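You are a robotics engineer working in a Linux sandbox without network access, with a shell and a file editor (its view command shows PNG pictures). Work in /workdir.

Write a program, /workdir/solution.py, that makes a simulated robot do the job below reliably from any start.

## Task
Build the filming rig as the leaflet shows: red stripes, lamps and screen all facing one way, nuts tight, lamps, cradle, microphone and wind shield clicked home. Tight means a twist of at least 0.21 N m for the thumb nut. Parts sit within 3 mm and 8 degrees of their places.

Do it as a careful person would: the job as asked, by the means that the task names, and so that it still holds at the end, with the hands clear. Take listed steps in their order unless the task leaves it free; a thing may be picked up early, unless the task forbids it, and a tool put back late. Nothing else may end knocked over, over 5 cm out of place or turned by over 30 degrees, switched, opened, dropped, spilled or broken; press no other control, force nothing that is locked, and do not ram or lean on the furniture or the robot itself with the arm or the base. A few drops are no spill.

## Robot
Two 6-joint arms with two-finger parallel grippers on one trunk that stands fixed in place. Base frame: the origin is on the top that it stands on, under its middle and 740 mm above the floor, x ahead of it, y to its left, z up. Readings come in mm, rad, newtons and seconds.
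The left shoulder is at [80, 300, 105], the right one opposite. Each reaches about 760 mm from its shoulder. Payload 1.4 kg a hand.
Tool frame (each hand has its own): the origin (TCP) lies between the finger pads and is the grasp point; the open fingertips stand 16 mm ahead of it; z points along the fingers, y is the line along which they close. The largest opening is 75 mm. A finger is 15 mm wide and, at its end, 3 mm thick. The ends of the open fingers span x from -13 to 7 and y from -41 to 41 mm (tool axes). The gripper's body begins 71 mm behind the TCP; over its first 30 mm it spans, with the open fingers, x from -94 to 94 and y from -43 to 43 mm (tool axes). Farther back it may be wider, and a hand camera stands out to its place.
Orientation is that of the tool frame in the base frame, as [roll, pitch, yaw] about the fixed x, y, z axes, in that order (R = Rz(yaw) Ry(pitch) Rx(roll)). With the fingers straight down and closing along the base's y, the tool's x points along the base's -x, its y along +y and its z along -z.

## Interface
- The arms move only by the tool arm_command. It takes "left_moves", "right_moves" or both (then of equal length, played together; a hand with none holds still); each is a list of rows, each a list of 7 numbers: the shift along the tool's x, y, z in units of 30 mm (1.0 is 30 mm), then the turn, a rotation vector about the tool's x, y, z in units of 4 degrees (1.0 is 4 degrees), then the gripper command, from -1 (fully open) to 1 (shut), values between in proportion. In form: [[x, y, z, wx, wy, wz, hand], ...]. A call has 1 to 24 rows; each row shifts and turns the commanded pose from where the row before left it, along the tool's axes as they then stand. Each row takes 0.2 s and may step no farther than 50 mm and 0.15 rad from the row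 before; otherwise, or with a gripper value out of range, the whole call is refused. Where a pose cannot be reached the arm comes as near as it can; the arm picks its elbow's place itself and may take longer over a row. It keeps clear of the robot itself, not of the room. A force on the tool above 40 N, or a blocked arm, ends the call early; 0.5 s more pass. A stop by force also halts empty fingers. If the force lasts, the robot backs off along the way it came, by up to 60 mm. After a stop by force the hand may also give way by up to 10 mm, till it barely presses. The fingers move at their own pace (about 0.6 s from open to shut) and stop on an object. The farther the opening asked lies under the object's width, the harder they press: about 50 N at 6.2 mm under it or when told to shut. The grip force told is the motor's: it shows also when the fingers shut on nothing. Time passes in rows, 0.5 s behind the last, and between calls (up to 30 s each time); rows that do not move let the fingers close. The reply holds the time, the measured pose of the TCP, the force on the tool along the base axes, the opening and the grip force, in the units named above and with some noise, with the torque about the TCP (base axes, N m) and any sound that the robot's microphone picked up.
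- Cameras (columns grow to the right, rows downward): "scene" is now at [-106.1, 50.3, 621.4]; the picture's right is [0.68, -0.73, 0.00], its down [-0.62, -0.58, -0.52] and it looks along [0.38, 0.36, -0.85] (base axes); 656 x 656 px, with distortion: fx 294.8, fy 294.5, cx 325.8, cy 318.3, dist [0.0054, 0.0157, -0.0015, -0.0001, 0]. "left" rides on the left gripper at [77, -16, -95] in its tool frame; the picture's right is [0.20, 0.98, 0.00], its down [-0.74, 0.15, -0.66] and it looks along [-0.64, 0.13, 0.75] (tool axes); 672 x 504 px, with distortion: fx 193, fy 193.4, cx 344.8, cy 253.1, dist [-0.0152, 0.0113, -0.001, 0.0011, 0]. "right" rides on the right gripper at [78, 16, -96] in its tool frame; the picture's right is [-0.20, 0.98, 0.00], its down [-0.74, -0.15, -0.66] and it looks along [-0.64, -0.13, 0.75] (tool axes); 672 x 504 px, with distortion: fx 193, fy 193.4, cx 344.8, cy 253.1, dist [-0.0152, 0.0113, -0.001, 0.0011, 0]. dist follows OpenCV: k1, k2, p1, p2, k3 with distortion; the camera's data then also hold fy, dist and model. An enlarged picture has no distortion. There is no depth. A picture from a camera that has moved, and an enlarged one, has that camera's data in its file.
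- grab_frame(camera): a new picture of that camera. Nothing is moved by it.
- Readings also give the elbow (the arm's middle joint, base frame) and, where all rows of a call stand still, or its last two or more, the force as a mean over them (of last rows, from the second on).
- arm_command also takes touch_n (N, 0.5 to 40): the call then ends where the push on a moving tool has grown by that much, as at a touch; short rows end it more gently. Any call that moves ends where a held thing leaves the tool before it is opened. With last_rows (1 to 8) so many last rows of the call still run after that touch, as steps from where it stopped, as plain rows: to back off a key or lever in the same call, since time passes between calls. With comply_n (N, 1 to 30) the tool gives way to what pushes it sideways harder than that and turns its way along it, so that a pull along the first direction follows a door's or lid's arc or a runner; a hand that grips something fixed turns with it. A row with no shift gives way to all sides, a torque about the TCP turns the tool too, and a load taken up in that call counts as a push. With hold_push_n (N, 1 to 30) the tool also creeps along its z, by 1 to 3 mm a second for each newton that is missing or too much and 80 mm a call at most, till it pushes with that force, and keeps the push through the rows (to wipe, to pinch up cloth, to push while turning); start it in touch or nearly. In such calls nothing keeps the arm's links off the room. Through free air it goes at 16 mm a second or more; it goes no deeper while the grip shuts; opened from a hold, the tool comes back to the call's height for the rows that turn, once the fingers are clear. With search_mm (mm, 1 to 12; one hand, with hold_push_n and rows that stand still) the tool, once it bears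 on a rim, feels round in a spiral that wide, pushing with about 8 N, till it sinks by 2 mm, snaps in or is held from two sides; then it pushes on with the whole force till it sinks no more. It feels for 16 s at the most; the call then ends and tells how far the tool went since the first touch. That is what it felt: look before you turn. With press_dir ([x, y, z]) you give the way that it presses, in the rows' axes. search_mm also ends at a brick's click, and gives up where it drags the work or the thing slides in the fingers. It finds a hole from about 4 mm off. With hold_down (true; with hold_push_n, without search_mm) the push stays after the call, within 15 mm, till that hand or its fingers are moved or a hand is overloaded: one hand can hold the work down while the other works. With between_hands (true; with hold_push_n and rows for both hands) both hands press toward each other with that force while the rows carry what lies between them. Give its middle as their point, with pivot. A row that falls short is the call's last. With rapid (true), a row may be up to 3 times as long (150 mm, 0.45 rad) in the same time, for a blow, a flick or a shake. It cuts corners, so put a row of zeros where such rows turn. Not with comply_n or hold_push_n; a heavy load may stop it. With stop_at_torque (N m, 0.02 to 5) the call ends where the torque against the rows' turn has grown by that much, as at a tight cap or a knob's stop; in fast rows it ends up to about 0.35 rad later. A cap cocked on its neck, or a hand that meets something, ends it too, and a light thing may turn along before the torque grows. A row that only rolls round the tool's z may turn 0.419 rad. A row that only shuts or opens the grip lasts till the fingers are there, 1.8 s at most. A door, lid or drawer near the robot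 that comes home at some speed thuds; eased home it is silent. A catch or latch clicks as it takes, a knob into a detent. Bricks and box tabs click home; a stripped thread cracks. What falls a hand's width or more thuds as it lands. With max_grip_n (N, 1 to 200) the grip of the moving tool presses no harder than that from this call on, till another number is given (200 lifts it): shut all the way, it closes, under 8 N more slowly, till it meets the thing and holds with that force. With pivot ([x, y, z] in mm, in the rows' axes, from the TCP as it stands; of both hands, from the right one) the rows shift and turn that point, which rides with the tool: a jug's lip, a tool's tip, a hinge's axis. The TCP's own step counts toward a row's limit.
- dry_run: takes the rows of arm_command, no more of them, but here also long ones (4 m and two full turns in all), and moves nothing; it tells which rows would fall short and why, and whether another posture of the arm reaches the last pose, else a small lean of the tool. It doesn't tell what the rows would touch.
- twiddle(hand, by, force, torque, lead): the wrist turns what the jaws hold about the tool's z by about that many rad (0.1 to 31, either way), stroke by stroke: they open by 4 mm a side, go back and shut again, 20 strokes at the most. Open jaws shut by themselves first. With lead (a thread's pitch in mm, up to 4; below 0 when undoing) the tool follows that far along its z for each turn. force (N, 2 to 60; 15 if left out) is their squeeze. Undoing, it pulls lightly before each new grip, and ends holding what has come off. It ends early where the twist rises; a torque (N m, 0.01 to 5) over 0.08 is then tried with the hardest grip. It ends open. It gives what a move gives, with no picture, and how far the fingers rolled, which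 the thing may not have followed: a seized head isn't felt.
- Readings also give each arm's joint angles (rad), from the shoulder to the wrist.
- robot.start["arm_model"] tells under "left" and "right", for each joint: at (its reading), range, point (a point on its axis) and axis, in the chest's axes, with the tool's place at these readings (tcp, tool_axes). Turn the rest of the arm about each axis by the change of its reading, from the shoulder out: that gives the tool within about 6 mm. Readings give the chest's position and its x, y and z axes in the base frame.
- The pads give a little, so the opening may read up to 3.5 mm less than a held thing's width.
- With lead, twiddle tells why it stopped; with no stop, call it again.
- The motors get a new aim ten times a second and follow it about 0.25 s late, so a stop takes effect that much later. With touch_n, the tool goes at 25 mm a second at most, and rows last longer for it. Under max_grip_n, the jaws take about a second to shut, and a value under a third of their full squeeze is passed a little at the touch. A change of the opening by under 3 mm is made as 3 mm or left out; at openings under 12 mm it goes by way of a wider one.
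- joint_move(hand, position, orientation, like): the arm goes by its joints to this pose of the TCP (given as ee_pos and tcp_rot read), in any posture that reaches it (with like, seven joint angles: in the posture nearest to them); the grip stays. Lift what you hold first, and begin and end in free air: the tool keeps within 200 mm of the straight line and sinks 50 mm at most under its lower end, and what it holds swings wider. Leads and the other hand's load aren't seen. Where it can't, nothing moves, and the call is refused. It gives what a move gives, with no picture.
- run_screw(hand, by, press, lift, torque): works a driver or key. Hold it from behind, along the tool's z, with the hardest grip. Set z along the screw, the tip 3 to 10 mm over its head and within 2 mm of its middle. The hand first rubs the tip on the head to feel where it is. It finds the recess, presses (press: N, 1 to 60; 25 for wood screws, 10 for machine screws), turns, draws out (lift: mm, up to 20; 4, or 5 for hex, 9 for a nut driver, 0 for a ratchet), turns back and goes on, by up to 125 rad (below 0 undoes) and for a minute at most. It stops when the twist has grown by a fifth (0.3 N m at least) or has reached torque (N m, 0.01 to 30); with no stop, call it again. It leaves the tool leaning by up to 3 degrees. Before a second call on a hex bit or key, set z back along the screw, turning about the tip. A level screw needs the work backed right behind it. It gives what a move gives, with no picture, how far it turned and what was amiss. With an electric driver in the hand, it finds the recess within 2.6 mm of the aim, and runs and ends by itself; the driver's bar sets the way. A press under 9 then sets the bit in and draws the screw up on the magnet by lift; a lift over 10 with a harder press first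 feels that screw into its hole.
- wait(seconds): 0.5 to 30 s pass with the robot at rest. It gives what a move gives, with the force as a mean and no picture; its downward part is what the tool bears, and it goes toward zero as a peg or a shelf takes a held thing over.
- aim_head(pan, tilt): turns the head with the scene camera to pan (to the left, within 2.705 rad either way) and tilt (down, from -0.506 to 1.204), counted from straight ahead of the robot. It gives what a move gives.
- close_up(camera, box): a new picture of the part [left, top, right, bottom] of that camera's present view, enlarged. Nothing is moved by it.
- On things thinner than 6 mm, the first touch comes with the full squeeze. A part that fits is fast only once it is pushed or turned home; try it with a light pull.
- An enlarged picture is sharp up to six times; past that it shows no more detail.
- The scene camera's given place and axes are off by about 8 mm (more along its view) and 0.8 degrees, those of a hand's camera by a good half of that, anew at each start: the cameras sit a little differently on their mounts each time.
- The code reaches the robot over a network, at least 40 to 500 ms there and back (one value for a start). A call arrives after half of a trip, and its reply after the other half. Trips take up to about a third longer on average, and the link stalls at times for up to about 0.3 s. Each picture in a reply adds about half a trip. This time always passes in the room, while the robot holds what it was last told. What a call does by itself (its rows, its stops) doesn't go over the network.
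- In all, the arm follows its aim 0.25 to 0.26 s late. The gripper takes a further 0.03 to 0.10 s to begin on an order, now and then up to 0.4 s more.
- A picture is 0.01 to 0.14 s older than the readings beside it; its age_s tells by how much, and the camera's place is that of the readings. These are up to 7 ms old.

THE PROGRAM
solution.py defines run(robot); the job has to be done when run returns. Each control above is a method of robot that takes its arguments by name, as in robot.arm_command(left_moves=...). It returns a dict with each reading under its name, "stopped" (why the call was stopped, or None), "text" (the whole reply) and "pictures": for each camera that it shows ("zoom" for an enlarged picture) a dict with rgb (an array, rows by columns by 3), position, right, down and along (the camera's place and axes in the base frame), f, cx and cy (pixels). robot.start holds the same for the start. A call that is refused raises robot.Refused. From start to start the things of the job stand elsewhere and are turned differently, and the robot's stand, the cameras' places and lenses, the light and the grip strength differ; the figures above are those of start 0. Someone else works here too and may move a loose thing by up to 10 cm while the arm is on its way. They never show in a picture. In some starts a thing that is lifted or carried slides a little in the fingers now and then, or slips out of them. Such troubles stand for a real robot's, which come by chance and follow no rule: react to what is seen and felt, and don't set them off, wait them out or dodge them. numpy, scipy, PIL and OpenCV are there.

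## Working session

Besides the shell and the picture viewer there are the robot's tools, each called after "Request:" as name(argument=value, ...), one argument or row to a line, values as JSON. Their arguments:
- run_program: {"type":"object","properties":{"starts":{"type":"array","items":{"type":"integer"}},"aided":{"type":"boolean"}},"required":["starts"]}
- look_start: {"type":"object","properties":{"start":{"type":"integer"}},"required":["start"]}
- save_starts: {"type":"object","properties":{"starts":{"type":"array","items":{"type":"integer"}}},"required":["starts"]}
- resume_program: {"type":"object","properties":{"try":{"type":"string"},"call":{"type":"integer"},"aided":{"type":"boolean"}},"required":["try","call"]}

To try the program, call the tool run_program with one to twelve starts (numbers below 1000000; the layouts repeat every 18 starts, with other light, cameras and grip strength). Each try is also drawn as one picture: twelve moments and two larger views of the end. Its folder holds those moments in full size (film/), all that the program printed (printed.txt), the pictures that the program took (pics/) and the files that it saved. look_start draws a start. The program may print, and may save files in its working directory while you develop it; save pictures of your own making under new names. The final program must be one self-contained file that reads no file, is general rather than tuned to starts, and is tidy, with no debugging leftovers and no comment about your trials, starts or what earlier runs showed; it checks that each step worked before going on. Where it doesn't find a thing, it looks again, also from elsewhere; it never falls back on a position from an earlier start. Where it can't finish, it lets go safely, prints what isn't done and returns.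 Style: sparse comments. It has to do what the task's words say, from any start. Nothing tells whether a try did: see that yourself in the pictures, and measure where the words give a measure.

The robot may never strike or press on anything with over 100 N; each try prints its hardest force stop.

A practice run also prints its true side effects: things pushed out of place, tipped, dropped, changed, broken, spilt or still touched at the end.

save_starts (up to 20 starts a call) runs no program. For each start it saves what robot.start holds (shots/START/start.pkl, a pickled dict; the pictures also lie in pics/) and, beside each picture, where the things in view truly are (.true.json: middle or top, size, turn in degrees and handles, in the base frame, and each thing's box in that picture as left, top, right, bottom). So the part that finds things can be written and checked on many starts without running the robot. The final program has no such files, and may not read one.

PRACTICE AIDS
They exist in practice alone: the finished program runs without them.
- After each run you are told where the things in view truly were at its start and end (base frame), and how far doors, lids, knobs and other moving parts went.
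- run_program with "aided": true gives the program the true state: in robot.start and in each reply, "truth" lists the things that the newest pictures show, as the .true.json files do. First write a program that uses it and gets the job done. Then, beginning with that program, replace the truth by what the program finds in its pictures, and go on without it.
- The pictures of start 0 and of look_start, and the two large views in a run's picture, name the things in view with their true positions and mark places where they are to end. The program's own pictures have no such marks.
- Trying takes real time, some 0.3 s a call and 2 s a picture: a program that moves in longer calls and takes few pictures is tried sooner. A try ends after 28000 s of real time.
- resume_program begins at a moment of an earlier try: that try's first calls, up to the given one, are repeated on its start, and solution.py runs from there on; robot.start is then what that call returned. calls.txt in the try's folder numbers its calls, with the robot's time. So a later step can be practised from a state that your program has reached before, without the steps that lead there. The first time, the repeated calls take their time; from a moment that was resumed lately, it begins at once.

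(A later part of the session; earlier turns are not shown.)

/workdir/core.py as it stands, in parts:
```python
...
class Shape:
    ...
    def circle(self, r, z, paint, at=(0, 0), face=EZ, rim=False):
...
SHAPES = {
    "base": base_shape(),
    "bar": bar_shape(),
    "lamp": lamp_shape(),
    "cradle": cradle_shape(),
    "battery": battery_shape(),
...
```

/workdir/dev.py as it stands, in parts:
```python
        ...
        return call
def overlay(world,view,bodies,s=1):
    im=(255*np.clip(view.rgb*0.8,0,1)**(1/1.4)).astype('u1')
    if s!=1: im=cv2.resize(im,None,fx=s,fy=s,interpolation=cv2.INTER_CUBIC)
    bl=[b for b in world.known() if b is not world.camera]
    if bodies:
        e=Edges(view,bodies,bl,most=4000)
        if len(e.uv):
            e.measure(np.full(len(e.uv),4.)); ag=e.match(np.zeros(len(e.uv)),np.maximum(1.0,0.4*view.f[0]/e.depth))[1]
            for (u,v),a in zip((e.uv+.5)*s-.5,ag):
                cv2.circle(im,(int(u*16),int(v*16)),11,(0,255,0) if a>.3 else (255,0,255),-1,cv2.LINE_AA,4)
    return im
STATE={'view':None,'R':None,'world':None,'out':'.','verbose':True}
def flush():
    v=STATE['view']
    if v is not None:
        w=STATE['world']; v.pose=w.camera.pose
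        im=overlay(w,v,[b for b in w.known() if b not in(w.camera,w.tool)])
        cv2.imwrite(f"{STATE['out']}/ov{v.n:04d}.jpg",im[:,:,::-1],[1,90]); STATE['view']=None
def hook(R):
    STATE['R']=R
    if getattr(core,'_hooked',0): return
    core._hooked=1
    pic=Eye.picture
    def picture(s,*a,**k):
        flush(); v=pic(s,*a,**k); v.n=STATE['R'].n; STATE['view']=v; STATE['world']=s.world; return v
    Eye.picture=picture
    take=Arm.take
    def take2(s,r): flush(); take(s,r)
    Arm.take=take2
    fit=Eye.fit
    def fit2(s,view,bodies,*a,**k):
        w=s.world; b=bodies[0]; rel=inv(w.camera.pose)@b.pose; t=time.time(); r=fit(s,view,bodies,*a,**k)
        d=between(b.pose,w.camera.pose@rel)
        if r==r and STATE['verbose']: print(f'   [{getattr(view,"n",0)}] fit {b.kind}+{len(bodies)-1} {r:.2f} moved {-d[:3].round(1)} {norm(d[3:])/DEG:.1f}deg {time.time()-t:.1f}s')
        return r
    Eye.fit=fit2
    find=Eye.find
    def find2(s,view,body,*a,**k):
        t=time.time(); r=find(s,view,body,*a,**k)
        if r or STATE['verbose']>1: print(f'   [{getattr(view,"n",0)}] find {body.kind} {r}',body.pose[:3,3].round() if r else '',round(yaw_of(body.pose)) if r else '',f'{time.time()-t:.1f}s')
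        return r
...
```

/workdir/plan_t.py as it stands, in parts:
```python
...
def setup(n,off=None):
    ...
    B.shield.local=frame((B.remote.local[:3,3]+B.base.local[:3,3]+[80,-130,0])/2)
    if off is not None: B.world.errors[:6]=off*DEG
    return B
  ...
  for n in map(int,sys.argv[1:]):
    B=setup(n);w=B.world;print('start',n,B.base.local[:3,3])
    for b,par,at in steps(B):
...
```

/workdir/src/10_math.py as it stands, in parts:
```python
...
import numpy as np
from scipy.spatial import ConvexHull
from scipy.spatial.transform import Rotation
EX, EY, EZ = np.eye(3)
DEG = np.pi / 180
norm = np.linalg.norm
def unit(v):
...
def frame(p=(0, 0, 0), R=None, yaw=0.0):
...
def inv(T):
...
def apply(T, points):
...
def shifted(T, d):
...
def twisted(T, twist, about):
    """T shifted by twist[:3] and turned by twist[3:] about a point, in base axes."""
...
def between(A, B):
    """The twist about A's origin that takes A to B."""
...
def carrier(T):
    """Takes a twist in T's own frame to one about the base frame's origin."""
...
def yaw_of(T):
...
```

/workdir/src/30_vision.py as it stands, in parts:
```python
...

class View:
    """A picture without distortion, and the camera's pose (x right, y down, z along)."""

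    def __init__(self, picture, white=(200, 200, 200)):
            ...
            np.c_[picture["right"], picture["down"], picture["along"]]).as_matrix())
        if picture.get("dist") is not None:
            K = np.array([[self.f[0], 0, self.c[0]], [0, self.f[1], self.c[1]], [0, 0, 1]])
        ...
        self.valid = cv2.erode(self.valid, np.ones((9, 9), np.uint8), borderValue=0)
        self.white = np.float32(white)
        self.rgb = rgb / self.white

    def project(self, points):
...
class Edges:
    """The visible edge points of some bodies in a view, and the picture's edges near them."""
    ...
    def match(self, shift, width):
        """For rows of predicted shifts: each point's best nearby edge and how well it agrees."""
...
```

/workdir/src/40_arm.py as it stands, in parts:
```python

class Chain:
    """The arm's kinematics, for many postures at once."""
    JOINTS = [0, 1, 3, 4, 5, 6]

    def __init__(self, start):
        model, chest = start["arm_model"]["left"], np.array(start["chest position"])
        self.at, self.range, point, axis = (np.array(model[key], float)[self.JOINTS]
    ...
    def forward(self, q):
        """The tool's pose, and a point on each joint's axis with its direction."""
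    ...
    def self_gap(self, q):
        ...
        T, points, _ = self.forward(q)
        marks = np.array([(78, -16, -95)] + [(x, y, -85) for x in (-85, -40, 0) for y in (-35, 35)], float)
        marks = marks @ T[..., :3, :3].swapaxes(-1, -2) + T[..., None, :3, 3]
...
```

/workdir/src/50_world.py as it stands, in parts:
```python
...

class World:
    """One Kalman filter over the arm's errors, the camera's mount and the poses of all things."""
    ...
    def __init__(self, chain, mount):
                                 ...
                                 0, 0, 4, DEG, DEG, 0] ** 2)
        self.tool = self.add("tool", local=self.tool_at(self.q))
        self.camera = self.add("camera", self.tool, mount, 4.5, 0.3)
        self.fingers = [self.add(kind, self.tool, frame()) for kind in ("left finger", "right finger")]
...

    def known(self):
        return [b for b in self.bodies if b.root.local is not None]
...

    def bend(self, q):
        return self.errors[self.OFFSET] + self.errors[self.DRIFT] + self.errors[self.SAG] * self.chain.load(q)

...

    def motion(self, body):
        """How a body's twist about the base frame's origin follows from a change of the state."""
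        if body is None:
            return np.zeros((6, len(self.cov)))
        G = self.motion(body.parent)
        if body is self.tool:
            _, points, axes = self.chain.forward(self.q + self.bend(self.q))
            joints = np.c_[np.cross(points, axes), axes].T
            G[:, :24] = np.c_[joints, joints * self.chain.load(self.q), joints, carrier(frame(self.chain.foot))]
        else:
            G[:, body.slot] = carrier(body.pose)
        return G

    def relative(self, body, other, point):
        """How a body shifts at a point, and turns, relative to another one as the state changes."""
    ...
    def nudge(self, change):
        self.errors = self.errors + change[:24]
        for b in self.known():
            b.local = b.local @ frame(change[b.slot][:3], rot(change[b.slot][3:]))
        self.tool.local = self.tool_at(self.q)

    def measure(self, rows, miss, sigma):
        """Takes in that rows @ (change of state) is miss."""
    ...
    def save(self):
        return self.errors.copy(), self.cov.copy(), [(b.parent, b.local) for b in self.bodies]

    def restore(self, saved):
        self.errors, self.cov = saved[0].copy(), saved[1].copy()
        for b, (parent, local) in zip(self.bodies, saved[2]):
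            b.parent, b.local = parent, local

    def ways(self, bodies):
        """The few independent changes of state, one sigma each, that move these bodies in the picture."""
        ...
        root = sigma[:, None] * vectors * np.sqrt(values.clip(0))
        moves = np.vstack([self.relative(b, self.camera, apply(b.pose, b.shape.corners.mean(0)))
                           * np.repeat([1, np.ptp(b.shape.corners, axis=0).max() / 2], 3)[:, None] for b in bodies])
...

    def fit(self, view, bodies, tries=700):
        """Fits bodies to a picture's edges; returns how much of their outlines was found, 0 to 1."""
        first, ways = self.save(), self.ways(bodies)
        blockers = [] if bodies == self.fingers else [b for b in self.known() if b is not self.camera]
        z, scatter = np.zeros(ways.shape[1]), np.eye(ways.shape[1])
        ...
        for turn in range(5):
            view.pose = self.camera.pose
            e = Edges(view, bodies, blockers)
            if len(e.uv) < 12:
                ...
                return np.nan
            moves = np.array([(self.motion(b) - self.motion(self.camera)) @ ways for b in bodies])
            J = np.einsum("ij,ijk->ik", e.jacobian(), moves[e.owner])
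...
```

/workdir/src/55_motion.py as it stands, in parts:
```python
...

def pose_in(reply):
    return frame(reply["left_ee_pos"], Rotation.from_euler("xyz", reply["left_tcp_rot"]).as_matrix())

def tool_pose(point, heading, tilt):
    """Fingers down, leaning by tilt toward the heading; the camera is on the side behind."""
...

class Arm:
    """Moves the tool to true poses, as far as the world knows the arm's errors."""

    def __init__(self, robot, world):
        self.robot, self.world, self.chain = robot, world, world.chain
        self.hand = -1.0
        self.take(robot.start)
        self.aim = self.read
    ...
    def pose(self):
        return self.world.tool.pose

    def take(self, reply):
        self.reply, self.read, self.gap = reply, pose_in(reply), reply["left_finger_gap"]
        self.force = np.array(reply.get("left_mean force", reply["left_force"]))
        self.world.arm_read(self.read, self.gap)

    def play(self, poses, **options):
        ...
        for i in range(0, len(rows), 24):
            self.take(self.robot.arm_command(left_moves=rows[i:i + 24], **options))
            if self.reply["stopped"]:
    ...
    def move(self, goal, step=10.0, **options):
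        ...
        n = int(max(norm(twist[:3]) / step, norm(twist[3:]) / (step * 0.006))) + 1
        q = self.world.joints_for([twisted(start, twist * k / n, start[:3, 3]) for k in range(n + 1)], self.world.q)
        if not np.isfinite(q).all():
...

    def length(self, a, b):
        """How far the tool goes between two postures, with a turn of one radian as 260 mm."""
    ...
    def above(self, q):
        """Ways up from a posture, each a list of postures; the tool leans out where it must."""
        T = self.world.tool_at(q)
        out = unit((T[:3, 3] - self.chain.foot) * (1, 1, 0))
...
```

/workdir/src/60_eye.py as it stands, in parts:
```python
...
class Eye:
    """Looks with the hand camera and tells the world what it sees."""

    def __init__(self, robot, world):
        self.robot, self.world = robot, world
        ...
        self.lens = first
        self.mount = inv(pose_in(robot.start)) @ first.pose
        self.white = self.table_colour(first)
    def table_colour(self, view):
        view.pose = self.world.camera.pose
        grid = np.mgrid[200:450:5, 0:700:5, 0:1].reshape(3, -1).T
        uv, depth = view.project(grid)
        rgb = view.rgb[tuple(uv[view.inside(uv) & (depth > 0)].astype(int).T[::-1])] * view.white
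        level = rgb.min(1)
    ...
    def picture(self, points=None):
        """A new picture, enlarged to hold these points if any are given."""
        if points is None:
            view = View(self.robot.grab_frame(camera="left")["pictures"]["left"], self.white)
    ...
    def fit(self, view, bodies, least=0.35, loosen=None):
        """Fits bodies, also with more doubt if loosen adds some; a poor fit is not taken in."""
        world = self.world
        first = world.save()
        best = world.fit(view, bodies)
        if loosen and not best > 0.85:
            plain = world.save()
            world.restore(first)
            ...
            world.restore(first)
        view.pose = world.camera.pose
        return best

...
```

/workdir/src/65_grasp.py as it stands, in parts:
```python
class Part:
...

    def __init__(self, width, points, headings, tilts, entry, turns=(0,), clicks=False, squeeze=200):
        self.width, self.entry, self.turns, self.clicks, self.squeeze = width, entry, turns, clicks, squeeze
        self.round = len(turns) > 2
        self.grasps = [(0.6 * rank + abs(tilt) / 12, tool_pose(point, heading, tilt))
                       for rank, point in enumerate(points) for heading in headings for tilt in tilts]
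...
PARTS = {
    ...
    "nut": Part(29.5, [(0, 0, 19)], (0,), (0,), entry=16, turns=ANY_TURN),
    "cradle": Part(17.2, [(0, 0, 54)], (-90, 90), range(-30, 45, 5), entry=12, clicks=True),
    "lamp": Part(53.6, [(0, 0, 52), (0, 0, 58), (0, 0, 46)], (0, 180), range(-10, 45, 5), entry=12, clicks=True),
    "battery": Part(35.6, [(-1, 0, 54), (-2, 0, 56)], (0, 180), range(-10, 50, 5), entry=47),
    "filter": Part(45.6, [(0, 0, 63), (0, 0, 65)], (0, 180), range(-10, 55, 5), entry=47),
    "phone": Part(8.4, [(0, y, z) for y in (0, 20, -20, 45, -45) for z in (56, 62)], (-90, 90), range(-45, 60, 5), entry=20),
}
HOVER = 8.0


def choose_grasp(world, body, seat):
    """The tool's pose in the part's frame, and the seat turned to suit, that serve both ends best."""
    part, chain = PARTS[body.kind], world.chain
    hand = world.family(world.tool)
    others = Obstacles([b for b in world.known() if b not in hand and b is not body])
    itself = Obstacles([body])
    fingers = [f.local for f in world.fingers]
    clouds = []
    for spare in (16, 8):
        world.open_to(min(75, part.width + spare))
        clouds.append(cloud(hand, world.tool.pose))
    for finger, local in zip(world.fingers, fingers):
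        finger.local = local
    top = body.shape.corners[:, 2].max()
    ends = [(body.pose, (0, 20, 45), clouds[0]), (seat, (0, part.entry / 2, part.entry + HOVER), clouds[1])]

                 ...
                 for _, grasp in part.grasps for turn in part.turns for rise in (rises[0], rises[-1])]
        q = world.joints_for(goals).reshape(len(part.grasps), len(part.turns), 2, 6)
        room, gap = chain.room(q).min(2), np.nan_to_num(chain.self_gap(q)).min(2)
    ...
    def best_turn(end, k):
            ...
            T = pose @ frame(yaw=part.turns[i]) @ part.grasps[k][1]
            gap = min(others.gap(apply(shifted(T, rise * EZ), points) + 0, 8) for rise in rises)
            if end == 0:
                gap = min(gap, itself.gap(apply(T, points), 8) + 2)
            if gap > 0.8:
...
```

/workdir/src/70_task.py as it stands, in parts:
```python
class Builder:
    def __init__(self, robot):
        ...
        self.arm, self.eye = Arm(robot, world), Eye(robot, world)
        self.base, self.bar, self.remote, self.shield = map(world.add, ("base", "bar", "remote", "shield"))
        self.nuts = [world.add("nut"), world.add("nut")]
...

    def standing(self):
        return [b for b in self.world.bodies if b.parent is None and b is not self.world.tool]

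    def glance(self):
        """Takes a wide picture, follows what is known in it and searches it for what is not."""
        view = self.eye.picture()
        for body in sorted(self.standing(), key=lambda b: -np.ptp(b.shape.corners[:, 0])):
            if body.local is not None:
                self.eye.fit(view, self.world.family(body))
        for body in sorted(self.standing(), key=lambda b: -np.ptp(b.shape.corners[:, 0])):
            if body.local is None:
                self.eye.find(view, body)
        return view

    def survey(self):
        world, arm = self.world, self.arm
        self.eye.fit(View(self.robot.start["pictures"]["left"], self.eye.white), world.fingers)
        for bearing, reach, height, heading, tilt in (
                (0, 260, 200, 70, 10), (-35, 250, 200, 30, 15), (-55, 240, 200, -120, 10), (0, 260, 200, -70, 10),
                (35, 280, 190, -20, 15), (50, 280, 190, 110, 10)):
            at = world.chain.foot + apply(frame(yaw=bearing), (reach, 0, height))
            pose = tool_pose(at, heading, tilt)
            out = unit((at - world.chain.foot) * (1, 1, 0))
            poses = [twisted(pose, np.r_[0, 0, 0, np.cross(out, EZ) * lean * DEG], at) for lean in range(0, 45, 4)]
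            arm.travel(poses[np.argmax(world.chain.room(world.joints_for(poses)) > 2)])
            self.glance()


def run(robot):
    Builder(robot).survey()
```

```bash
cd /workdir
python3 - <<'E'
s=open('src/40_arm.py').read()
s=s.replace('''    """The arm's kinematics, for many postures at once."""''','''    """An arm's kinematics, for many postures at once."""''')
s=s.replace('''def __init__(self, start):
        model, chest = start["arm_model"]["left"], np.array(start["chest position"])''','''def __init__(self, start, side):
        model, chest = start["arm_model"][side], np.array(start["chest position"])
        self.mount = inv(pose_in(start, side)) @ View(start["pictures"][side]).pose''')
s=s.replace("marks = np.array([(78, -16, -95)] + [(x, y, -85) for x in (-85, -40, 0) for y in (-35, 35)], float)","marks = np.array([self.mount[:3, 3]] + [(x, y, -85) for x in (-85, -40, 0) for y in (-35, 35)])")
s=s.replace('''

class Chain:''','''

def pose_in(reply, side):
    return frame(reply[side + "_ee_pos"], Rotation.from_euler("xyz", reply[side + "_tcp_rot"]).as_matrix())


class Chain:''',1)
open('src/40_arm.py','w').write(s)

s=open('src/50_world.py').read()
a=s.index('class World:');b=s.index('    def known(self)')
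s=s[:a]+'''class Limb:
    """Where an arm truly is: its readings, corrected by offsets, sag, a fading drift and a tilted stand."""
    DRIFT = np.array([0.15, 0.15, 0.15, 0.25, 0.25, 0.25]) * DEG

    def __init__(self, world, chain):
        self.world, self.chain, self.q, self.errors = world, chain, chain.at, np.zeros((4, 6))
        later = bool(world.limbs)
        self.slot = world.grow(np.r_[np.array([3 * later, 3, 3, 3, 3, 3, 0, 0.2, 0.2, 1, 1, 0]) * DEG, self.DRIFT,
                                     8 * later, 8 * later, 4, DEG, DEG, 0])
        world.limbs.append(self)
        self.tool = world.add("tool", local=self.tool_at(self.q))
        self.camera = world.add("camera", self.tool, chain.mount, 4.5, 0.3)
        self.fingers = [world.add(kind, self.tool, frame()) for kind in ("left finger", "right finger")]

    def bend(self, q):
        return self.errors[0] + self.errors[1] * self.chain.load(q) + self.errors[2]

    def stand(self):
        return twisted(frame(), self.errors[3], self.chain.foot)

    def tool_at(self, q):
        return self.stand() @ self.chain.forward(q + self.bend(q))[0]

    def joints_for(self, poses, seed=None):
        """The joint readings at which the tool truly has these poses."""
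        true = self.chain.solve(inv(self.stand()) @ np.reshape(poses, (-1, 4, 4)), seed)
        return true - self.bend(true - self.bend(true))

    def update(self, reading):
        q = self.chain.solve(reading, self.q)[0]
        self.fade(np.exp(-norm(q - self.q) / 0.6))
        self.q, self.tool.local = q, self.tool_at(q)

    def fade(self, keep):
        cov, drift = self.world.cov, slice(self.slot.start + 12, self.slot.start + 18)
        self.errors = self.errors * np.c_[[1, 1, keep, 1]]
        cov[drift] *= keep
        cov[:, drift] *= keep
        cov[drift, drift] += np.diag(self.DRIFT ** 2 * (1 - keep ** 2))

    def open_to(self, gap):
        for finger, sign in zip(self.fingers, (-1, 1)):
            finger.local = frame(EY * sign * gap / 2)

    def motion(self):
        _, points, axes = self.chain.forward(self.q + self.bend(self.q))
        joints = np.c_[np.cross(points, axes), axes].T
        return np.c_[joints, joints * self.chain.load(self.q), joints, carrier(frame(self.chain.foot))]


class World:
    """One Kalman filter over the arms' errors, the cameras' mounts and the poses of all things."""

    def __init__(self):
        self.cov, self.limbs, self.bodies = np.zeros((0, 0)), [], []

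    def grow(self, sigma):
        self.cov = block_diag(self.cov, np.diag(np.square(sigma)))
        return slice(len(self.cov) - len(sigma), len(self.cov))

    def add(self, kind, parent=None, local=None, shift=0, turn=0):
        body = Body(kind, self.grow(np.zeros(6)), parent, local)
        self.bodies.append(body)
        self.loosen(body, shift, turn)
        return body

'''+s[b:]
a=s.index('    def bend(self, q):\n        return self.errors[self.OFFSET]');b=s.index('    def relative(')
s=s[:a]+'''    def motion(self, body):
        """How a body's twist about the base frame's origin follows from a change of the state."""
        G = np.zeros((6, len(self.cov)))
        while body is not None:
            G[:, body.slot] = carrier(body.pose)
            for limb in self.limbs:
                if body is limb.tool:
                    G[:, limb.slot] = limb.motion()
            body = body.parent
        return G

'''+s[b:]
s=s.replace('''        self.errors = self.errors + change[:24]
''','')
s=s.replace('''        self.tool.local = self.tool_at(self.q)

    def measure''','''        for limb in self.limbs:
            limb.errors = limb.errors + change[limb.slot].reshape(4, 6)
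            limb.tool.local = limb.tool_at(limb.q)

    def measure''')
s=s.replace("return self.errors.copy(), self.cov.copy(), [(b.parent, b.local) for b in self.bodies]","return self.cov.copy(), [limb.errors for limb in self.limbs], [(b.parent, b.local) for b in self.bodies]")
s=s.replace("        self.errors, self.cov = saved[0].copy(), saved[1].copy()\n","        self.cov = saved[0].copy()\n        for limb, errors in zip(self.limbs, saved[1]):\n            limb.errors = errors\n")
s=s.replace("def ways(self, bodies):","def ways(self, bodies, camera):").replace("self.relative(b, self.camera,","self.relative(b, camera,").replace("self.ways(bodies)","self.ways(bodies, view.camera)")
s=s.replace("blockers = [] if bodies == self.fingers else [b for b in self.known() if b is not self.camera]",'blockers = [b for b in self.known() if b is not view.camera and "finger" not in bodies[0].kind]')
s=s.replace("            view.pose = self.camera.pose\n","").replace("        view.pose = self.camera.pose\n","").replace("self.motion(self.camera)","self.motion(view.camera)")
open('src/50_world.py','w').write(s)

s=open('src/10_math.py').read()
s=s.replace("from scipy.spatial import ConvexHull","from scipy.linalg import block_diag\nfrom scipy.spatial import ConvexHull")
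open('src/10_math.py','w').write(s)

s=open('src/30_vision.py').read()
a=s.index('class View:');b=s.index('        if picture.get("dist")')
s=s[:a]+'''def pose_of(picture):
    """A camera's pose as the readings have it: x right, y down, z along."""
    return frame(picture["position"], Rotation.from_matrix(np.c_[picture["right"], picture["down"], picture["along"]]).as_matrix())


class View:
    """A picture without distortion, its colours as fractions of white, seen by a camera at rest."""

    def __init__(self, picture, camera, white):
        rgb = np.ascontiguousarray(picture["rgb"])
        self.camera = camera
        self.f = np.array([picture["f"], picture.get("fy", picture["f"])])
        self.c = np.array([picture["cx"], picture["cy"]])
        self.size = np.array(rgb.shape[1::-1])
'''+s[b:]
s=s.replace('''        self.white = np.float32(white)
        self.rgb = rgb / self.white
''','''        self.rgb = rgb / np.float32(white)

    @property
    def pose(self):
        return self.camera.pose
''')
open('src/30_vision.py','w').write(s)
s=open('src/40_arm.py').read().replace('View(start["pictures"][side]).pose','pose_of(start["pictures"][side])')
open('src/40_arm.py','w').write(s)

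s=open('src/55_motion.py').read()
a=s.index('def pose_in(');b=s.index('def tool_pose(')
s=s[:a]+s[b:]
s=s.replace('''class Arm:
    """Moves the tool to true poses, as far as the world knows the arm's errors."""

    def __init__(self, robot, world):
        self.robot, self.world, self.chain = robot, world, world.chain
        self.hand = -1.0
''','''class Arm(Limb):
    """Moves a tool to true poses, as far as the arm's errors are known."""

    def __init__(self, robot, world, side):
        super().__init__(world, Chain(robot.start, side))
        self.robot, self.side, self.hand = robot, side, -1.0
''')
s=s.replace("return self.world.tool.pose","return self.tool.pose")
s=s.replace('''        self.reply, self.read, self.gap = reply, pose_in(reply), reply["left_finger_gap"]
        self.force = np.array(reply.get("left_mean force", reply["left_force"]))
        self.world.arm_read(self.read, self.gap)
''','''        self.reply, self.read, self.gap = reply, pose_in(reply, self.side), reply[self.side + "_finger_gap"]
        self.force = np.array(reply.get(self.side + "_mean force", reply[self.side + "_force"]))
        self.update(self.read)
        self.open_to(self.gap)
''')
s=s.replace("self.robot.arm_command(left_moves=rows[i:i + 24], **options)",'self.robot.arm_command(**{self.side + "_moves": rows[i:i + 24]}, **options)')
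s=s.replace("self.world.joints_for","self.joints_for").replace("self.world.q","self.q").replace("self.world.tool_at","self.tool_at").replace("world.tool_at","self.tool_at").replace("world.family(world.tool)","world.family(self.tool)")
open('src/55_motion.py','w').write(s)

s=open('src/60_eye.py').read()
a=s.index('    def __init__(self, robot, world):');b=s.index('        grid = np.mgrid[200')
s=s[:a]+'''    def __init__(self, arm):
        self.arm, self.world, self.camera = arm, arm.world, arm.camera
        first = arm.robot.start["pictures"][arm.side]
        self.white = self.table_colour(View(first, self.camera, 1))
        self.lens = View(first, self.camera, self.white)
        self.fit(self.lens, arm.fingers)

    def table_colour(self, view):
'''+s[b:]
s=s.replace("grid = np.mgrid[200:450:5, 0:700:5, 0:1].reshape(3, -1).T","grid = np.mgrid[140:390:5, -300:300:5, 0:1].reshape(3, -1).T + self.arm.chain.foot").replace(" * view.white","")
a=s.index('        if points is None:');b=s.index('    def fit(self')
s=s[:a]+'''        robot, side, size = self.arm.robot, self.arm.side, self.lens.size
        if points is None:
            picture = robot.grab_frame(camera=side)["pictures"][side]
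        else:
            uv = self.lens.project(points)[0].clip(0, size)
            half = size * np.clip((np.ptp(uv, axis=0) / size).max() / 2 + 0.02, 1 / 10, 0.5)
            middle = ((uv.min(0) + uv.max(0)) / 2).clip(half, size - half)
            picture = robot.close_up(camera=side, box=[int(v) for v in np.r_[middle - half, middle + half]])["pictures"]["zoom"]
        self.arm.read = pose_of(picture) @ inv(self.arm.chain.mount)
        self.arm.update(self.arm.read)
        return View(picture, self.camera, self.white)

'''+s[b:]
s=s.replace("        view.pose = world.camera.pose\n","").replace("world.camera","self.camera")
s=s.replace('"""Looks with the hand camera','"""Looks with a hand\'s camera')
open('src/60_eye.py','w').write(s)

s=open('src/65_grasp.py').read()
s=s.replace("def choose_grasp(world, body, seat):","def choose_grasp(arm, body, seat):").replace("part, chain = PARTS[body.kind], world.chain","part, world, chain = PARTS[body.kind], arm.world, arm.chain")
s=s.replace("world.tool","arm.tool").replace("world.joints_for","arm.joints_for").replace("world.open_to","arm.open_to")
s=s.replace("    fingers = [f.local for f in world.fingers]\n","").replace("""    for finger, local in zip(world.fingers, fingers):
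        finger.local = local
    top = body.shape.corners[:, 2].max()
""","    arm.open_to(arm.gap)\n").replace(" points) + 0, 8)"," points), 8)")
s=s.replace("turns=(0,), clicks=False, squeeze=200):","turns=(0,), clicks=False, squeeze=200, drop=0):").replace("        self.round = len(turns) > 2\n","        self.round, self.drop = len(turns) > 2, drop\n")
s=s.replace("(seat, (0, part.entry / 2, part.entry + HOVER), clouds[1])","(seat, (part.drop, part.entry / 2, part.entry + HOVER), clouds[1])")
s=s.replace('''    "cradle": Part(17.2, [(0, 0, 54)], (-90, 90), range(-30, 45, 5), entry=12, clicks=True),''','''    "cradle": Part(59.8, [(-7, 0, 69), (-8, 0, 72)], (0, 180), range(-10, 45, 5), entry=12, clicks=True),''')
s=s.replace('''[(-1, 0, 54), (-2, 0, 56)], (0, 180), range(-10, 50, 5), entry=47),''','''[(-2, 0, 50), (-3, 0, 52)], (0, 180), range(-10, 50, 5), entry=47, drop=8),''')
s=s.replace('''[(0, 0, 63), (0, 0, 65)], (0, 180), range(-10, 55, 5), entry=47),''','''[(-2, 0, 55), (-4, 0, 56)], (0, 180), range(-10, 55, 5), entry=47, drop=8),''')
s=s.replace("HOVER = 8.0","HOVER = 6.0")
open('src/65_grasp.py','w').write(s)

s=open('src/70_task.py').read()
a=s.index('        mount = inv(');b=s.index('        self.base, self.bar')
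s=s[:a]+'''        self.world = world = World()
        self.left, self.right = Arm(robot, world, "left"), Arm(robot, world, "right")
        self.eyes = {arm: Eye(arm) for arm in (self.left, self.right)}
'''+s[b:]
s=s[:s.index('    def standing(self)')]+'''    def standing(self):
        """The things that stand on the table, the large ones first."""
        things = [b for b in self.world.bodies if b.parent is None and b.kind != "tool"]
        return sorted(things, key=lambda b: -np.ptp(b.shape.corners[:, :2], axis=0).prod())

    def look(self, arm, points=None):
        """Takes a picture and follows all that is known in it; returns how well each thing fitted."""
        world, eye = self.world, self.eyes[arm]
        view, shares = eye.picture(points), {}
        for body in self.standing():
            if body.local is not None:
                def loosen():
                    arm.fade(0)
                    world.loosen(body, (2, 2, 0), (0, 0, 1.5))
                shares[body] = eye.fit(view, world.family(body), loosen=loosen)
        for body in world.bodies:
            if body.kind in PARTS and body.parent is arm.tool:
                shares[body] = eye.fit(view, [body], loosen=lambda: world.loosen(body, (3, 0.5, 3), (1, 5, 1), arm.pose))
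        self.view = view
        return shares

    def look_from_above(self, arm, point, heading):
        """Brings the camera over a place, heading about one way, and searches for what is not yet found."""
        poses, costs = [], []
        for turn in range(-90, 91, 30):
            for height in (205, 235, 265):
                at = np.r_[point[:2], height] - apply(frame(yaw=heading + turn), (50, 0, 0))
                out = unit((at - arm.chain.foot) * (1, 1, 0))
                for lean in range(0, 55, 5):
                    poses.append(twisted(tool_pose(at, heading + turn, 0), np.r_[0, 0, 0, np.cross(out, EZ) * lean * DEG], at))
                    costs.append(abs(turn) / 3 + lean + height / 10)
        q = arm.joints_for(poses)
        costs = np.where((arm.chain.room(q) > 3) & (arm.chain.self_gap(q) > 10), costs, np.inf)
        for k in np.argsort(costs):
            if costs[k] < np.inf and arm.clearance(poses[k]) >= 20:
                arm.travel(poses[k])
                self.look(arm)
                for body in self.standing():
                    if body.local is None:
                        self.eyes[arm].find(self.view, body)
                return

    def survey(self):
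        for x, y, heading in ((310, 360, 70), (300, 130, 20), (200, 50, -120), (310, 250, -70), (370, 520, -20), (220, 670, 110)):
            self.look_from_above(self.left, (x, y), heading)

    def pick(self, arm, body, grasp):
        world, part = self.world, PARTS[body.kind]
        rise = np.clip(body.shape.corners[:, 2].max() - grasp[2, 3] + 28, 30, 50)
        arm.hand = 1 - min(75, part.width + 16) / 37.5
        arm.travel(shifted(body.pose @ grasp, rise * EZ))
        self.look(arm)
        self.look(arm, apply(body.pose, 1.5 * body.shape.corners))
        arm.settle(shifted(body.pose @ grasp, rise * EZ), within=2)
        arm.move(shifted(body.pose @ grasp, 4 * EZ))
        self.look(arm, apply(body.pose, 1.3 * body.shape.corners))
        arm.settle(body.pose @ grasp, within=0.6)
        arm.grip(0, max_grip_n=part.squeeze)
        print("gap", arm.gap, arm.reply[arm.side + "_grasp_force"], between(arm.pose, body.pose @ grasp))
        self.take_hold(arm, body, grasp)
        arm.move(shifted(arm.pose, (25 if body.kind in ("remote", "bar", "nut", "shield") else 35) * EZ))

    def take_hold(self, arm, body, grasp):
        """The pads centre the part between them and set it square."""
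        world = self.world
        world.attach(body, arm.tool)
        world.loosen(body, (0.3, 3, 0.3), (4, 0.7, 4), arm.pose)
        R = arm.pose[:3, :3]
        miss = between(body.pose @ grasp, arm.pose)
        rows = world.relative(body, arm.tool, arm.pose[:3, 3])
        ways = np.array([np.r_[R[:, 1], 0, 0, 0], np.r_[0, 0, 0, R[:, 0]], np.r_[0, 0, 0, R[:, 2]]])
        world.measure(ways @ rows, ways @ miss, (0.2, 0.4 * DEG, 0.4 * DEG))


def run(robot):
    Builder(robot).survey()
'''
open('src/70_task.py','w').write(s)
s=open('src/55_motion.py').read()
s=s.replace('''    def length(self, a, b):''','''    def surroundings(self):
        """Points on the hand and its load, in the tool's frame, and all else that is known."""
        carried = self.world.family(self.tool)
        return cloud(carried, self.pose), Obstacles([b for b in self.world.known() if b not in carried])

    def clearance(self, pose):
        points, room = self.surroundings()
        return room.gap(apply(pose, points))

    def length(self, a, b):''')
s=s.replace('''        world = self.world
        carried = world.family(self.tool)
        points = cloud(carried, self.pose)
        room = Obstacles([b for b in world.known() if b not in carried])
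''','''        points, room = self.surroundings()
''')
open('src/55_motion.py','w').write(s)

s=open('dev.py').read()
a=s.index("def overlay(");
s=s[:a]+'''def overlay(world,view,bodies,s=1):
    im=(255*np.clip(view.rgb*0.8,0,1)**(1/1.4)).astype('u1')
    if s!=1: im=cv2.resize(im,None,fx=s,fy=s,interpolation=cv2.INTER_CUBIC)
    bl=[b for b in world.known() if b is not view.camera]
    if bodies:
        e=Edges(view,bodies,bl,most=4000)
        if len(e.uv):
            e.measure(np.full(len(e.uv),4.)); ag=e.match(np.zeros(len(e.uv)),np.maximum(1.0,0.4*view.f[0]/e.depth))[1]
            for (u,v),a in zip((e.uv+.5)*s-.5,ag):
                cv2.circle(im,(int(u*16),int(v*16)),11,(0,255,0) if a>.3 else (255,0,255),-1,cv2.LINE_AA,4)
    return im
STATE={'view':None,'R':None,'world':None,'out':'.','verbose':True}
def flush():
    v=STATE['view']
    if v is not None:
        w=STATE['world']
        im=overlay(w,v,[b for b in w.known() if b.kind not in('camera','tool')])
        cv2.imwrite(f"{STATE['out']}/ov{v.n:04d}.jpg",im[:,:,::-1],[1,90]); STATE['view']=None
def hook(R):
    STATE['R']=R
    if getattr(core,'_hooked',0): return
    core._hooked=1
    pic=Eye.picture
    def picture(s,*a,**k):
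        flush(); v=pic(s,*a,**k); v.n=STATE['R'].n; STATE['view']=v; STATE['world']=s.world; return v
    Eye.picture=picture
    take=Arm.take
    def take2(s,r): flush(); take(s,r)
    Arm.take=take2
    fit=Eye.fit
    def fit2(s,view,bodies,*a,**k):
        b=bodies[0]; rel=inv(view.pose)@b.pose; t=time.time(); r=fit(s,view,bodies,*a,**k)
        d=between(b.pose,view.pose@rel)
        if r==r and STATE['verbose']: print(f'   [{getattr(view,"n",0)}] fit {b.kind}+{len(bodies)-1} {r:.2f} moved {-d[:3].round(1)} {norm(d[3:])/DEG:.1f}deg {time.time()-t:.1f}s')
        return r
    Eye.fit=fit2
    find=Eye.find
    def find2(s,view,body,*a,**k):
        t=time.time(); r=find(s,view,body,*a,**k)
        if r or STATE['verbose']>1: print(f'   [{getattr(view,"n",0)}] find {body.kind} {r}',body.pose[:3,3].round() if r else '',round(yaw_of(body.pose)) if r else '',f'{time.time()-t:.1f}s')
        return r
    Eye.find=find2
def save(R,name='log.pkl'):
    flush(); pickle.dump((R.start,R.log),open(name,'wb'))
def report(B):
    for l in B.world.limbs: print('errors',l.errors[0]/DEG,l.errors[1]/DEG,l.errors[3]*[1,1,1,57,57,57],l.camera.local[:3,3])
    T=inv(B.base.pose) if B.base.local is not None else np.eye(4)
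    for b in B.standing(): print('  ',b.kind,None if b.local is None else ((T@b.pose)[:3,3].round(1),float(round(yaw_of(T@b.pose),1))))
def quiet():
    STATE['stdout']=sys.stdout; sys.stdout=open('dev.txt','w',buffering=1)
def loud(*a):
    print(*a)
    if STATE.get('stdout') is not None: print(*a,file=STATE['stdout'])
class Pk(pickle.Pickler):
    def persistent_id(s,o):
        if isinstance(o,Proxy): return 'robot'
        if isinstance(o,Shape):
            for k,v in SHAPES.items():
                if v is o: return k
def checkpoint(B,tag):
    flush(); R=STATE['R']
    with open(f'ck{R.n:04d}.pkl','wb') as f: Pk(f).dump(B)
    print(f'== [{R.n}] t={max(a.reply["time_s"] for a in B.world.limbs):.0f} {tag}')
def restore(R,run,n):
    import glob
    u=pickle.Unpickler(open(glob.glob(f'/workdir/runs/{run}*')[0]+f'/ck{n:04d}.pkl','rb')) if False else None
    class U(pickle.Unpickler):
        def persistent_load(s,k): return R if k=='robot' else SHAPES[k]
    R.n=n
    return U(open(glob.glob(f'/workdir/runs/{run}*')[0]+f'/ck{n:04d}.pkl','rb')).load()
'''
open('dev.py','w').write(s)
s=open('plan_t.py').read()
s=s.replace("B.world.errors[:6]=off*DEG","B.left.errors[0]=np.array(off)*DEG").replace("w=B.world;print","w=B.left;print")
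open('plan_t.py','w').write(s)
E
./build.sh; python3 plan_t.py 2 4 0
```

```text
start 2 [240. 300.   0.]
  remote     [ 0.  0. 19.] head -54 -90 tilt 10 room [28. 20. 20.] self [182.  81.  83.] roll [-13. -98.] 0.0s
  microphone [ 0.  0. 44.] head 23 -15 tilt 0 room [25. 28. 24.] self [132.  57.  58.] roll [-23.  -1.] 0.0s
  shield     [ 0.  0. 24.] head -30 -15 tilt 0 room [25. 19. 13.] self [157.  60.  62.] roll [ 5. -1.] 0.0s
  tube       [ 0.  0. 50.] head 68 0 tilt 15 room [40. 32.  6.] self [172.  20.  69.] roll [12. 27.] 0.2s
  tube       [ 0.  0. 50.] head 68 60 tilt 25 room [51. 30. 10.] self [206.  19.  74.] roll [ 6. 36.] 0.2s
  FAIL no way to hold the bar 0.0s
  nut        [ 0.  0. 19.] head -7 -30 tilt 0 room [21. 11.  6.] self [173.  28.  33.] roll [-34.  -1.] 0.0s
  nut        [ 0.  0. 19.] head 125 30 tilt 0 room [21. 11.  6.] self [210.  29.  35.] roll [78.  1.] 0.0s
  cradle     [-8.  0. 72.] head 8 0 tilt 25 room [35. 12.  9.] self [172.  18.  27.] roll [-59.  -0.] 0.0s
  lamp       [ 0.  0. 52.] head 3 0 tilt 20 room [22. 16. 12.] self [206.  90.  96.] roll [84. 46.] 0.0s
  lamp       [ 0.  0. 52.] head 3 0 tilt 15 room [29. 14. 10.] self [158.  76.  81.] roll [ 79. -43.] 0.0s
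  FAIL no way to hold the battery 0.0s
  FAIL no way to hold the battery 0.0s
  filter     [-2.  0. 55.] head 3 0 tilt 40 room [35. 19.  8.] self [227.  94. 114.] roll [73. 53.] 0.1s
  filter     [-2.  0. 55.] head 3 0 tilt 40 room [44. 19.  8.] self [180.  71.  95.] roll [ 68. -53.] 0.0s
  FAIL no way to hold the phone 0.1s
start 4 [240. 350.   0.]
  remote     [ 0.  0. 19.] head 70 90 tilt 0 room [21. 35. 32.] self [216. 103. 104.] roll [97. 56.] 0.0s
  microphone [ 0.  0. 44.] head 17 0 tilt 0 room [21. 28. 24.] self [165.  53.  54.] roll [-39.  -0.] 0.0s
  shield     [ 0.  0. 24.] head -30 0 tilt 0 room [27. 19. 12.] self [151.  56.  59.] roll [-3. -0.] 0.0s
  tube       [ 0.  0. 50.] head 62 30 tilt 15 room [35. 28.  3.] self [187.  17.  73.] roll [-3. 39.] 0.2s
  tube       [ 0.  0. 50.] head 62 60 tilt 20 room [35. 36. 13.] self [204.  23.  71.] roll [-6. 19.] 0.2s
  bar        [ 0.  0. 18.] head 93 90 tilt 0 room [36. 11.  3.] self [170.  48.  61.] roll [75. 56.] 0.0s
  nut        [ 0.  0. 19.] head 48 0 tilt 0 room [24.  9.  4.] self [161.  27.  33.] roll [5. 8.] 0.1s
  nut        [ 0.  0. 19.] head -53 45 tilt 0 room [21. 12.  7.] self [214.  48.  51.] roll [-95.   3.] 0.0s
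  cradle     [-7.  0. 69.] head 2 0 tilt 30 room [26. 15. 12.] self [209.  20.  30.] roll [-76. -26.] 0.0s
  lamp       [ 0.  0. 52.] head 0 0 tilt 20 room [29. 15. 12.] self [183.  65.  72.] roll [77. 33.] 0.0s
  lamp       [ 0.  0. 52.] head 0 0 tilt 15 room [31. 15. 11.] self [109. 111. 113.] roll [ 69. -52.] 0.0s
  FAIL no way to hold the battery 0.0s
  FAIL no way to hold the battery 0.0s
  filter     [-2.  0. 55.] head 0 0 tilt 45 room [46. 21. 12.] self [211.  50.  88.] roll [65. 43.] 0.0s
  filter     [-2.  0. 55.] head 0 0 tilt 40 room [46. 19.  8.] self [142. 112. 124.] roll [ 55. -61.] 0.0s
  FAIL no way to hold the phone 0.1s
start 0 [240. 400.   0.]
  remote     [ 0.  0. 19.] head 61 90 tilt 0 room [28. 34. 31.] self [218. 129. 128.] roll [88. 48.] 0.0s
  microphone [ 0.  0. 44.] head 38 15 tilt 10 room [26. 36. 32.] self [176.  46.  51.] roll [-20.   1.] 0.0s
  shield     [ 0.  0. 24.] head -30 15 tilt 0 room [31. 19. 13.] self [136.  61.  63.] roll [-6.  1.] 0.0s
  tube       [ 0.  0. 50.] head 68 45 tilt 15 room [26. 28.  4.] self [181.  18.  72.] roll [ 4. 34.] 0.3s
  tube       [ 0.  0. 50.] head 68 45 tilt 25 room [35. 37. 22.] self [208.  30.  72.] roll [ 1. -7.] 0.2s
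  bar        [ 0.  0. 18.] head 87 90 tilt 0 room [32. 14.  6.] self [193.  69.  78.] roll [66. 44.] 0.0s
  nut        [ 0.  0. 19.] head 158 15 tilt 0 room [4. 9. 4.] self [186.  22.  28.] roll [114.   4.] 0.0s
  FAIL no way to hold the nut 0.0s
  cradle     [-7.  0. 69.] head 8 0 tilt 25 room [24. 13.  9.] self [212.  53.  60.] roll [-64. -41.] 0.0s
  lamp       [ 0.  0. 52.] head -8 0 tilt 20 room [34. 15. 11.] self [112.  30.  38.] roll [66. 15.] 0.0s
  lamp       [ 0.  0. 52.] head -8 0 tilt 15 room [30. 14. 10.] self [ 37. 140. 139.] roll [ 49. -58.] 0.0s
  battery    [-3.  0. 52.] head -8 0 tilt 30 room [44. 11.  3.] self [131.  33.  58.] roll [58. 22.] 0.0s
  battery    [-3.  0. 52.] head -8 0 tilt 45 room [25. 14.  2.] self [ 46. 131. 134.] roll [ 49. -78.] 0.0s
  filter     [-2.  0. 55.] head -8 0 tilt 40 room [47. 22. 13.] self [153.  26.  64.] roll [50. 19.] 0.0s
  filter     [-2.  0. 55.] head -8 0 tilt 45 room [27. 20.  8.] self [ 87. 143. 145.] roll [ 35. -69.] 0.0s
  phone      [ 0. 20. 56.] head 98 90 tilt 30 room [53.  7.  2.] self [239.  93. 100.] roll [20. 58.] 0.1s
```

```bash
cd /workdir && ls && wc -l src/*.py dev.py && cat solution.py && cat build.sh
```

```text
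__pycache__
build.sh
bundle.pkl
bundle.py
cams.pkl
core.py
dev.py
devlib.py
fing.pkl
geo.py
kin.py
lay.py
old
ov.py
pics
plan_t.py
rep.py
runs
sheet.py
shots
solution.py
src
start0
t1.py
t2.py
t3.py
t4.py
t5.py
t6.py
t7.py
t8.py
t9.py
viz.py
   79 src/10_math.py
  149 src/20_shape.py
  106 src/25_models.py
  153 src/30_vision.py
   76 src/40_arm.py
  204 src/50_world.py
  169 src/55_motion.py
  143 src/60_eye.py
   77 src/65_grasp.py
   98 src/70_task.py
  103 dev.py
 1357 total
import sys; sys.path.insert(0,'/workdir')
from dev import *
def run(robot):
    R=Proxy(robot); hook(R); t=time.time()
    try:
        B=Builder(R); print(B.eye.white); B.survey(); report(B)
    except Exception: traceback.print_exc(file=sys.stdout)
    save(R); print('real',time.time()-t)
#!/bin/bash
cd /workdir; cat src/*.py > core.py
```

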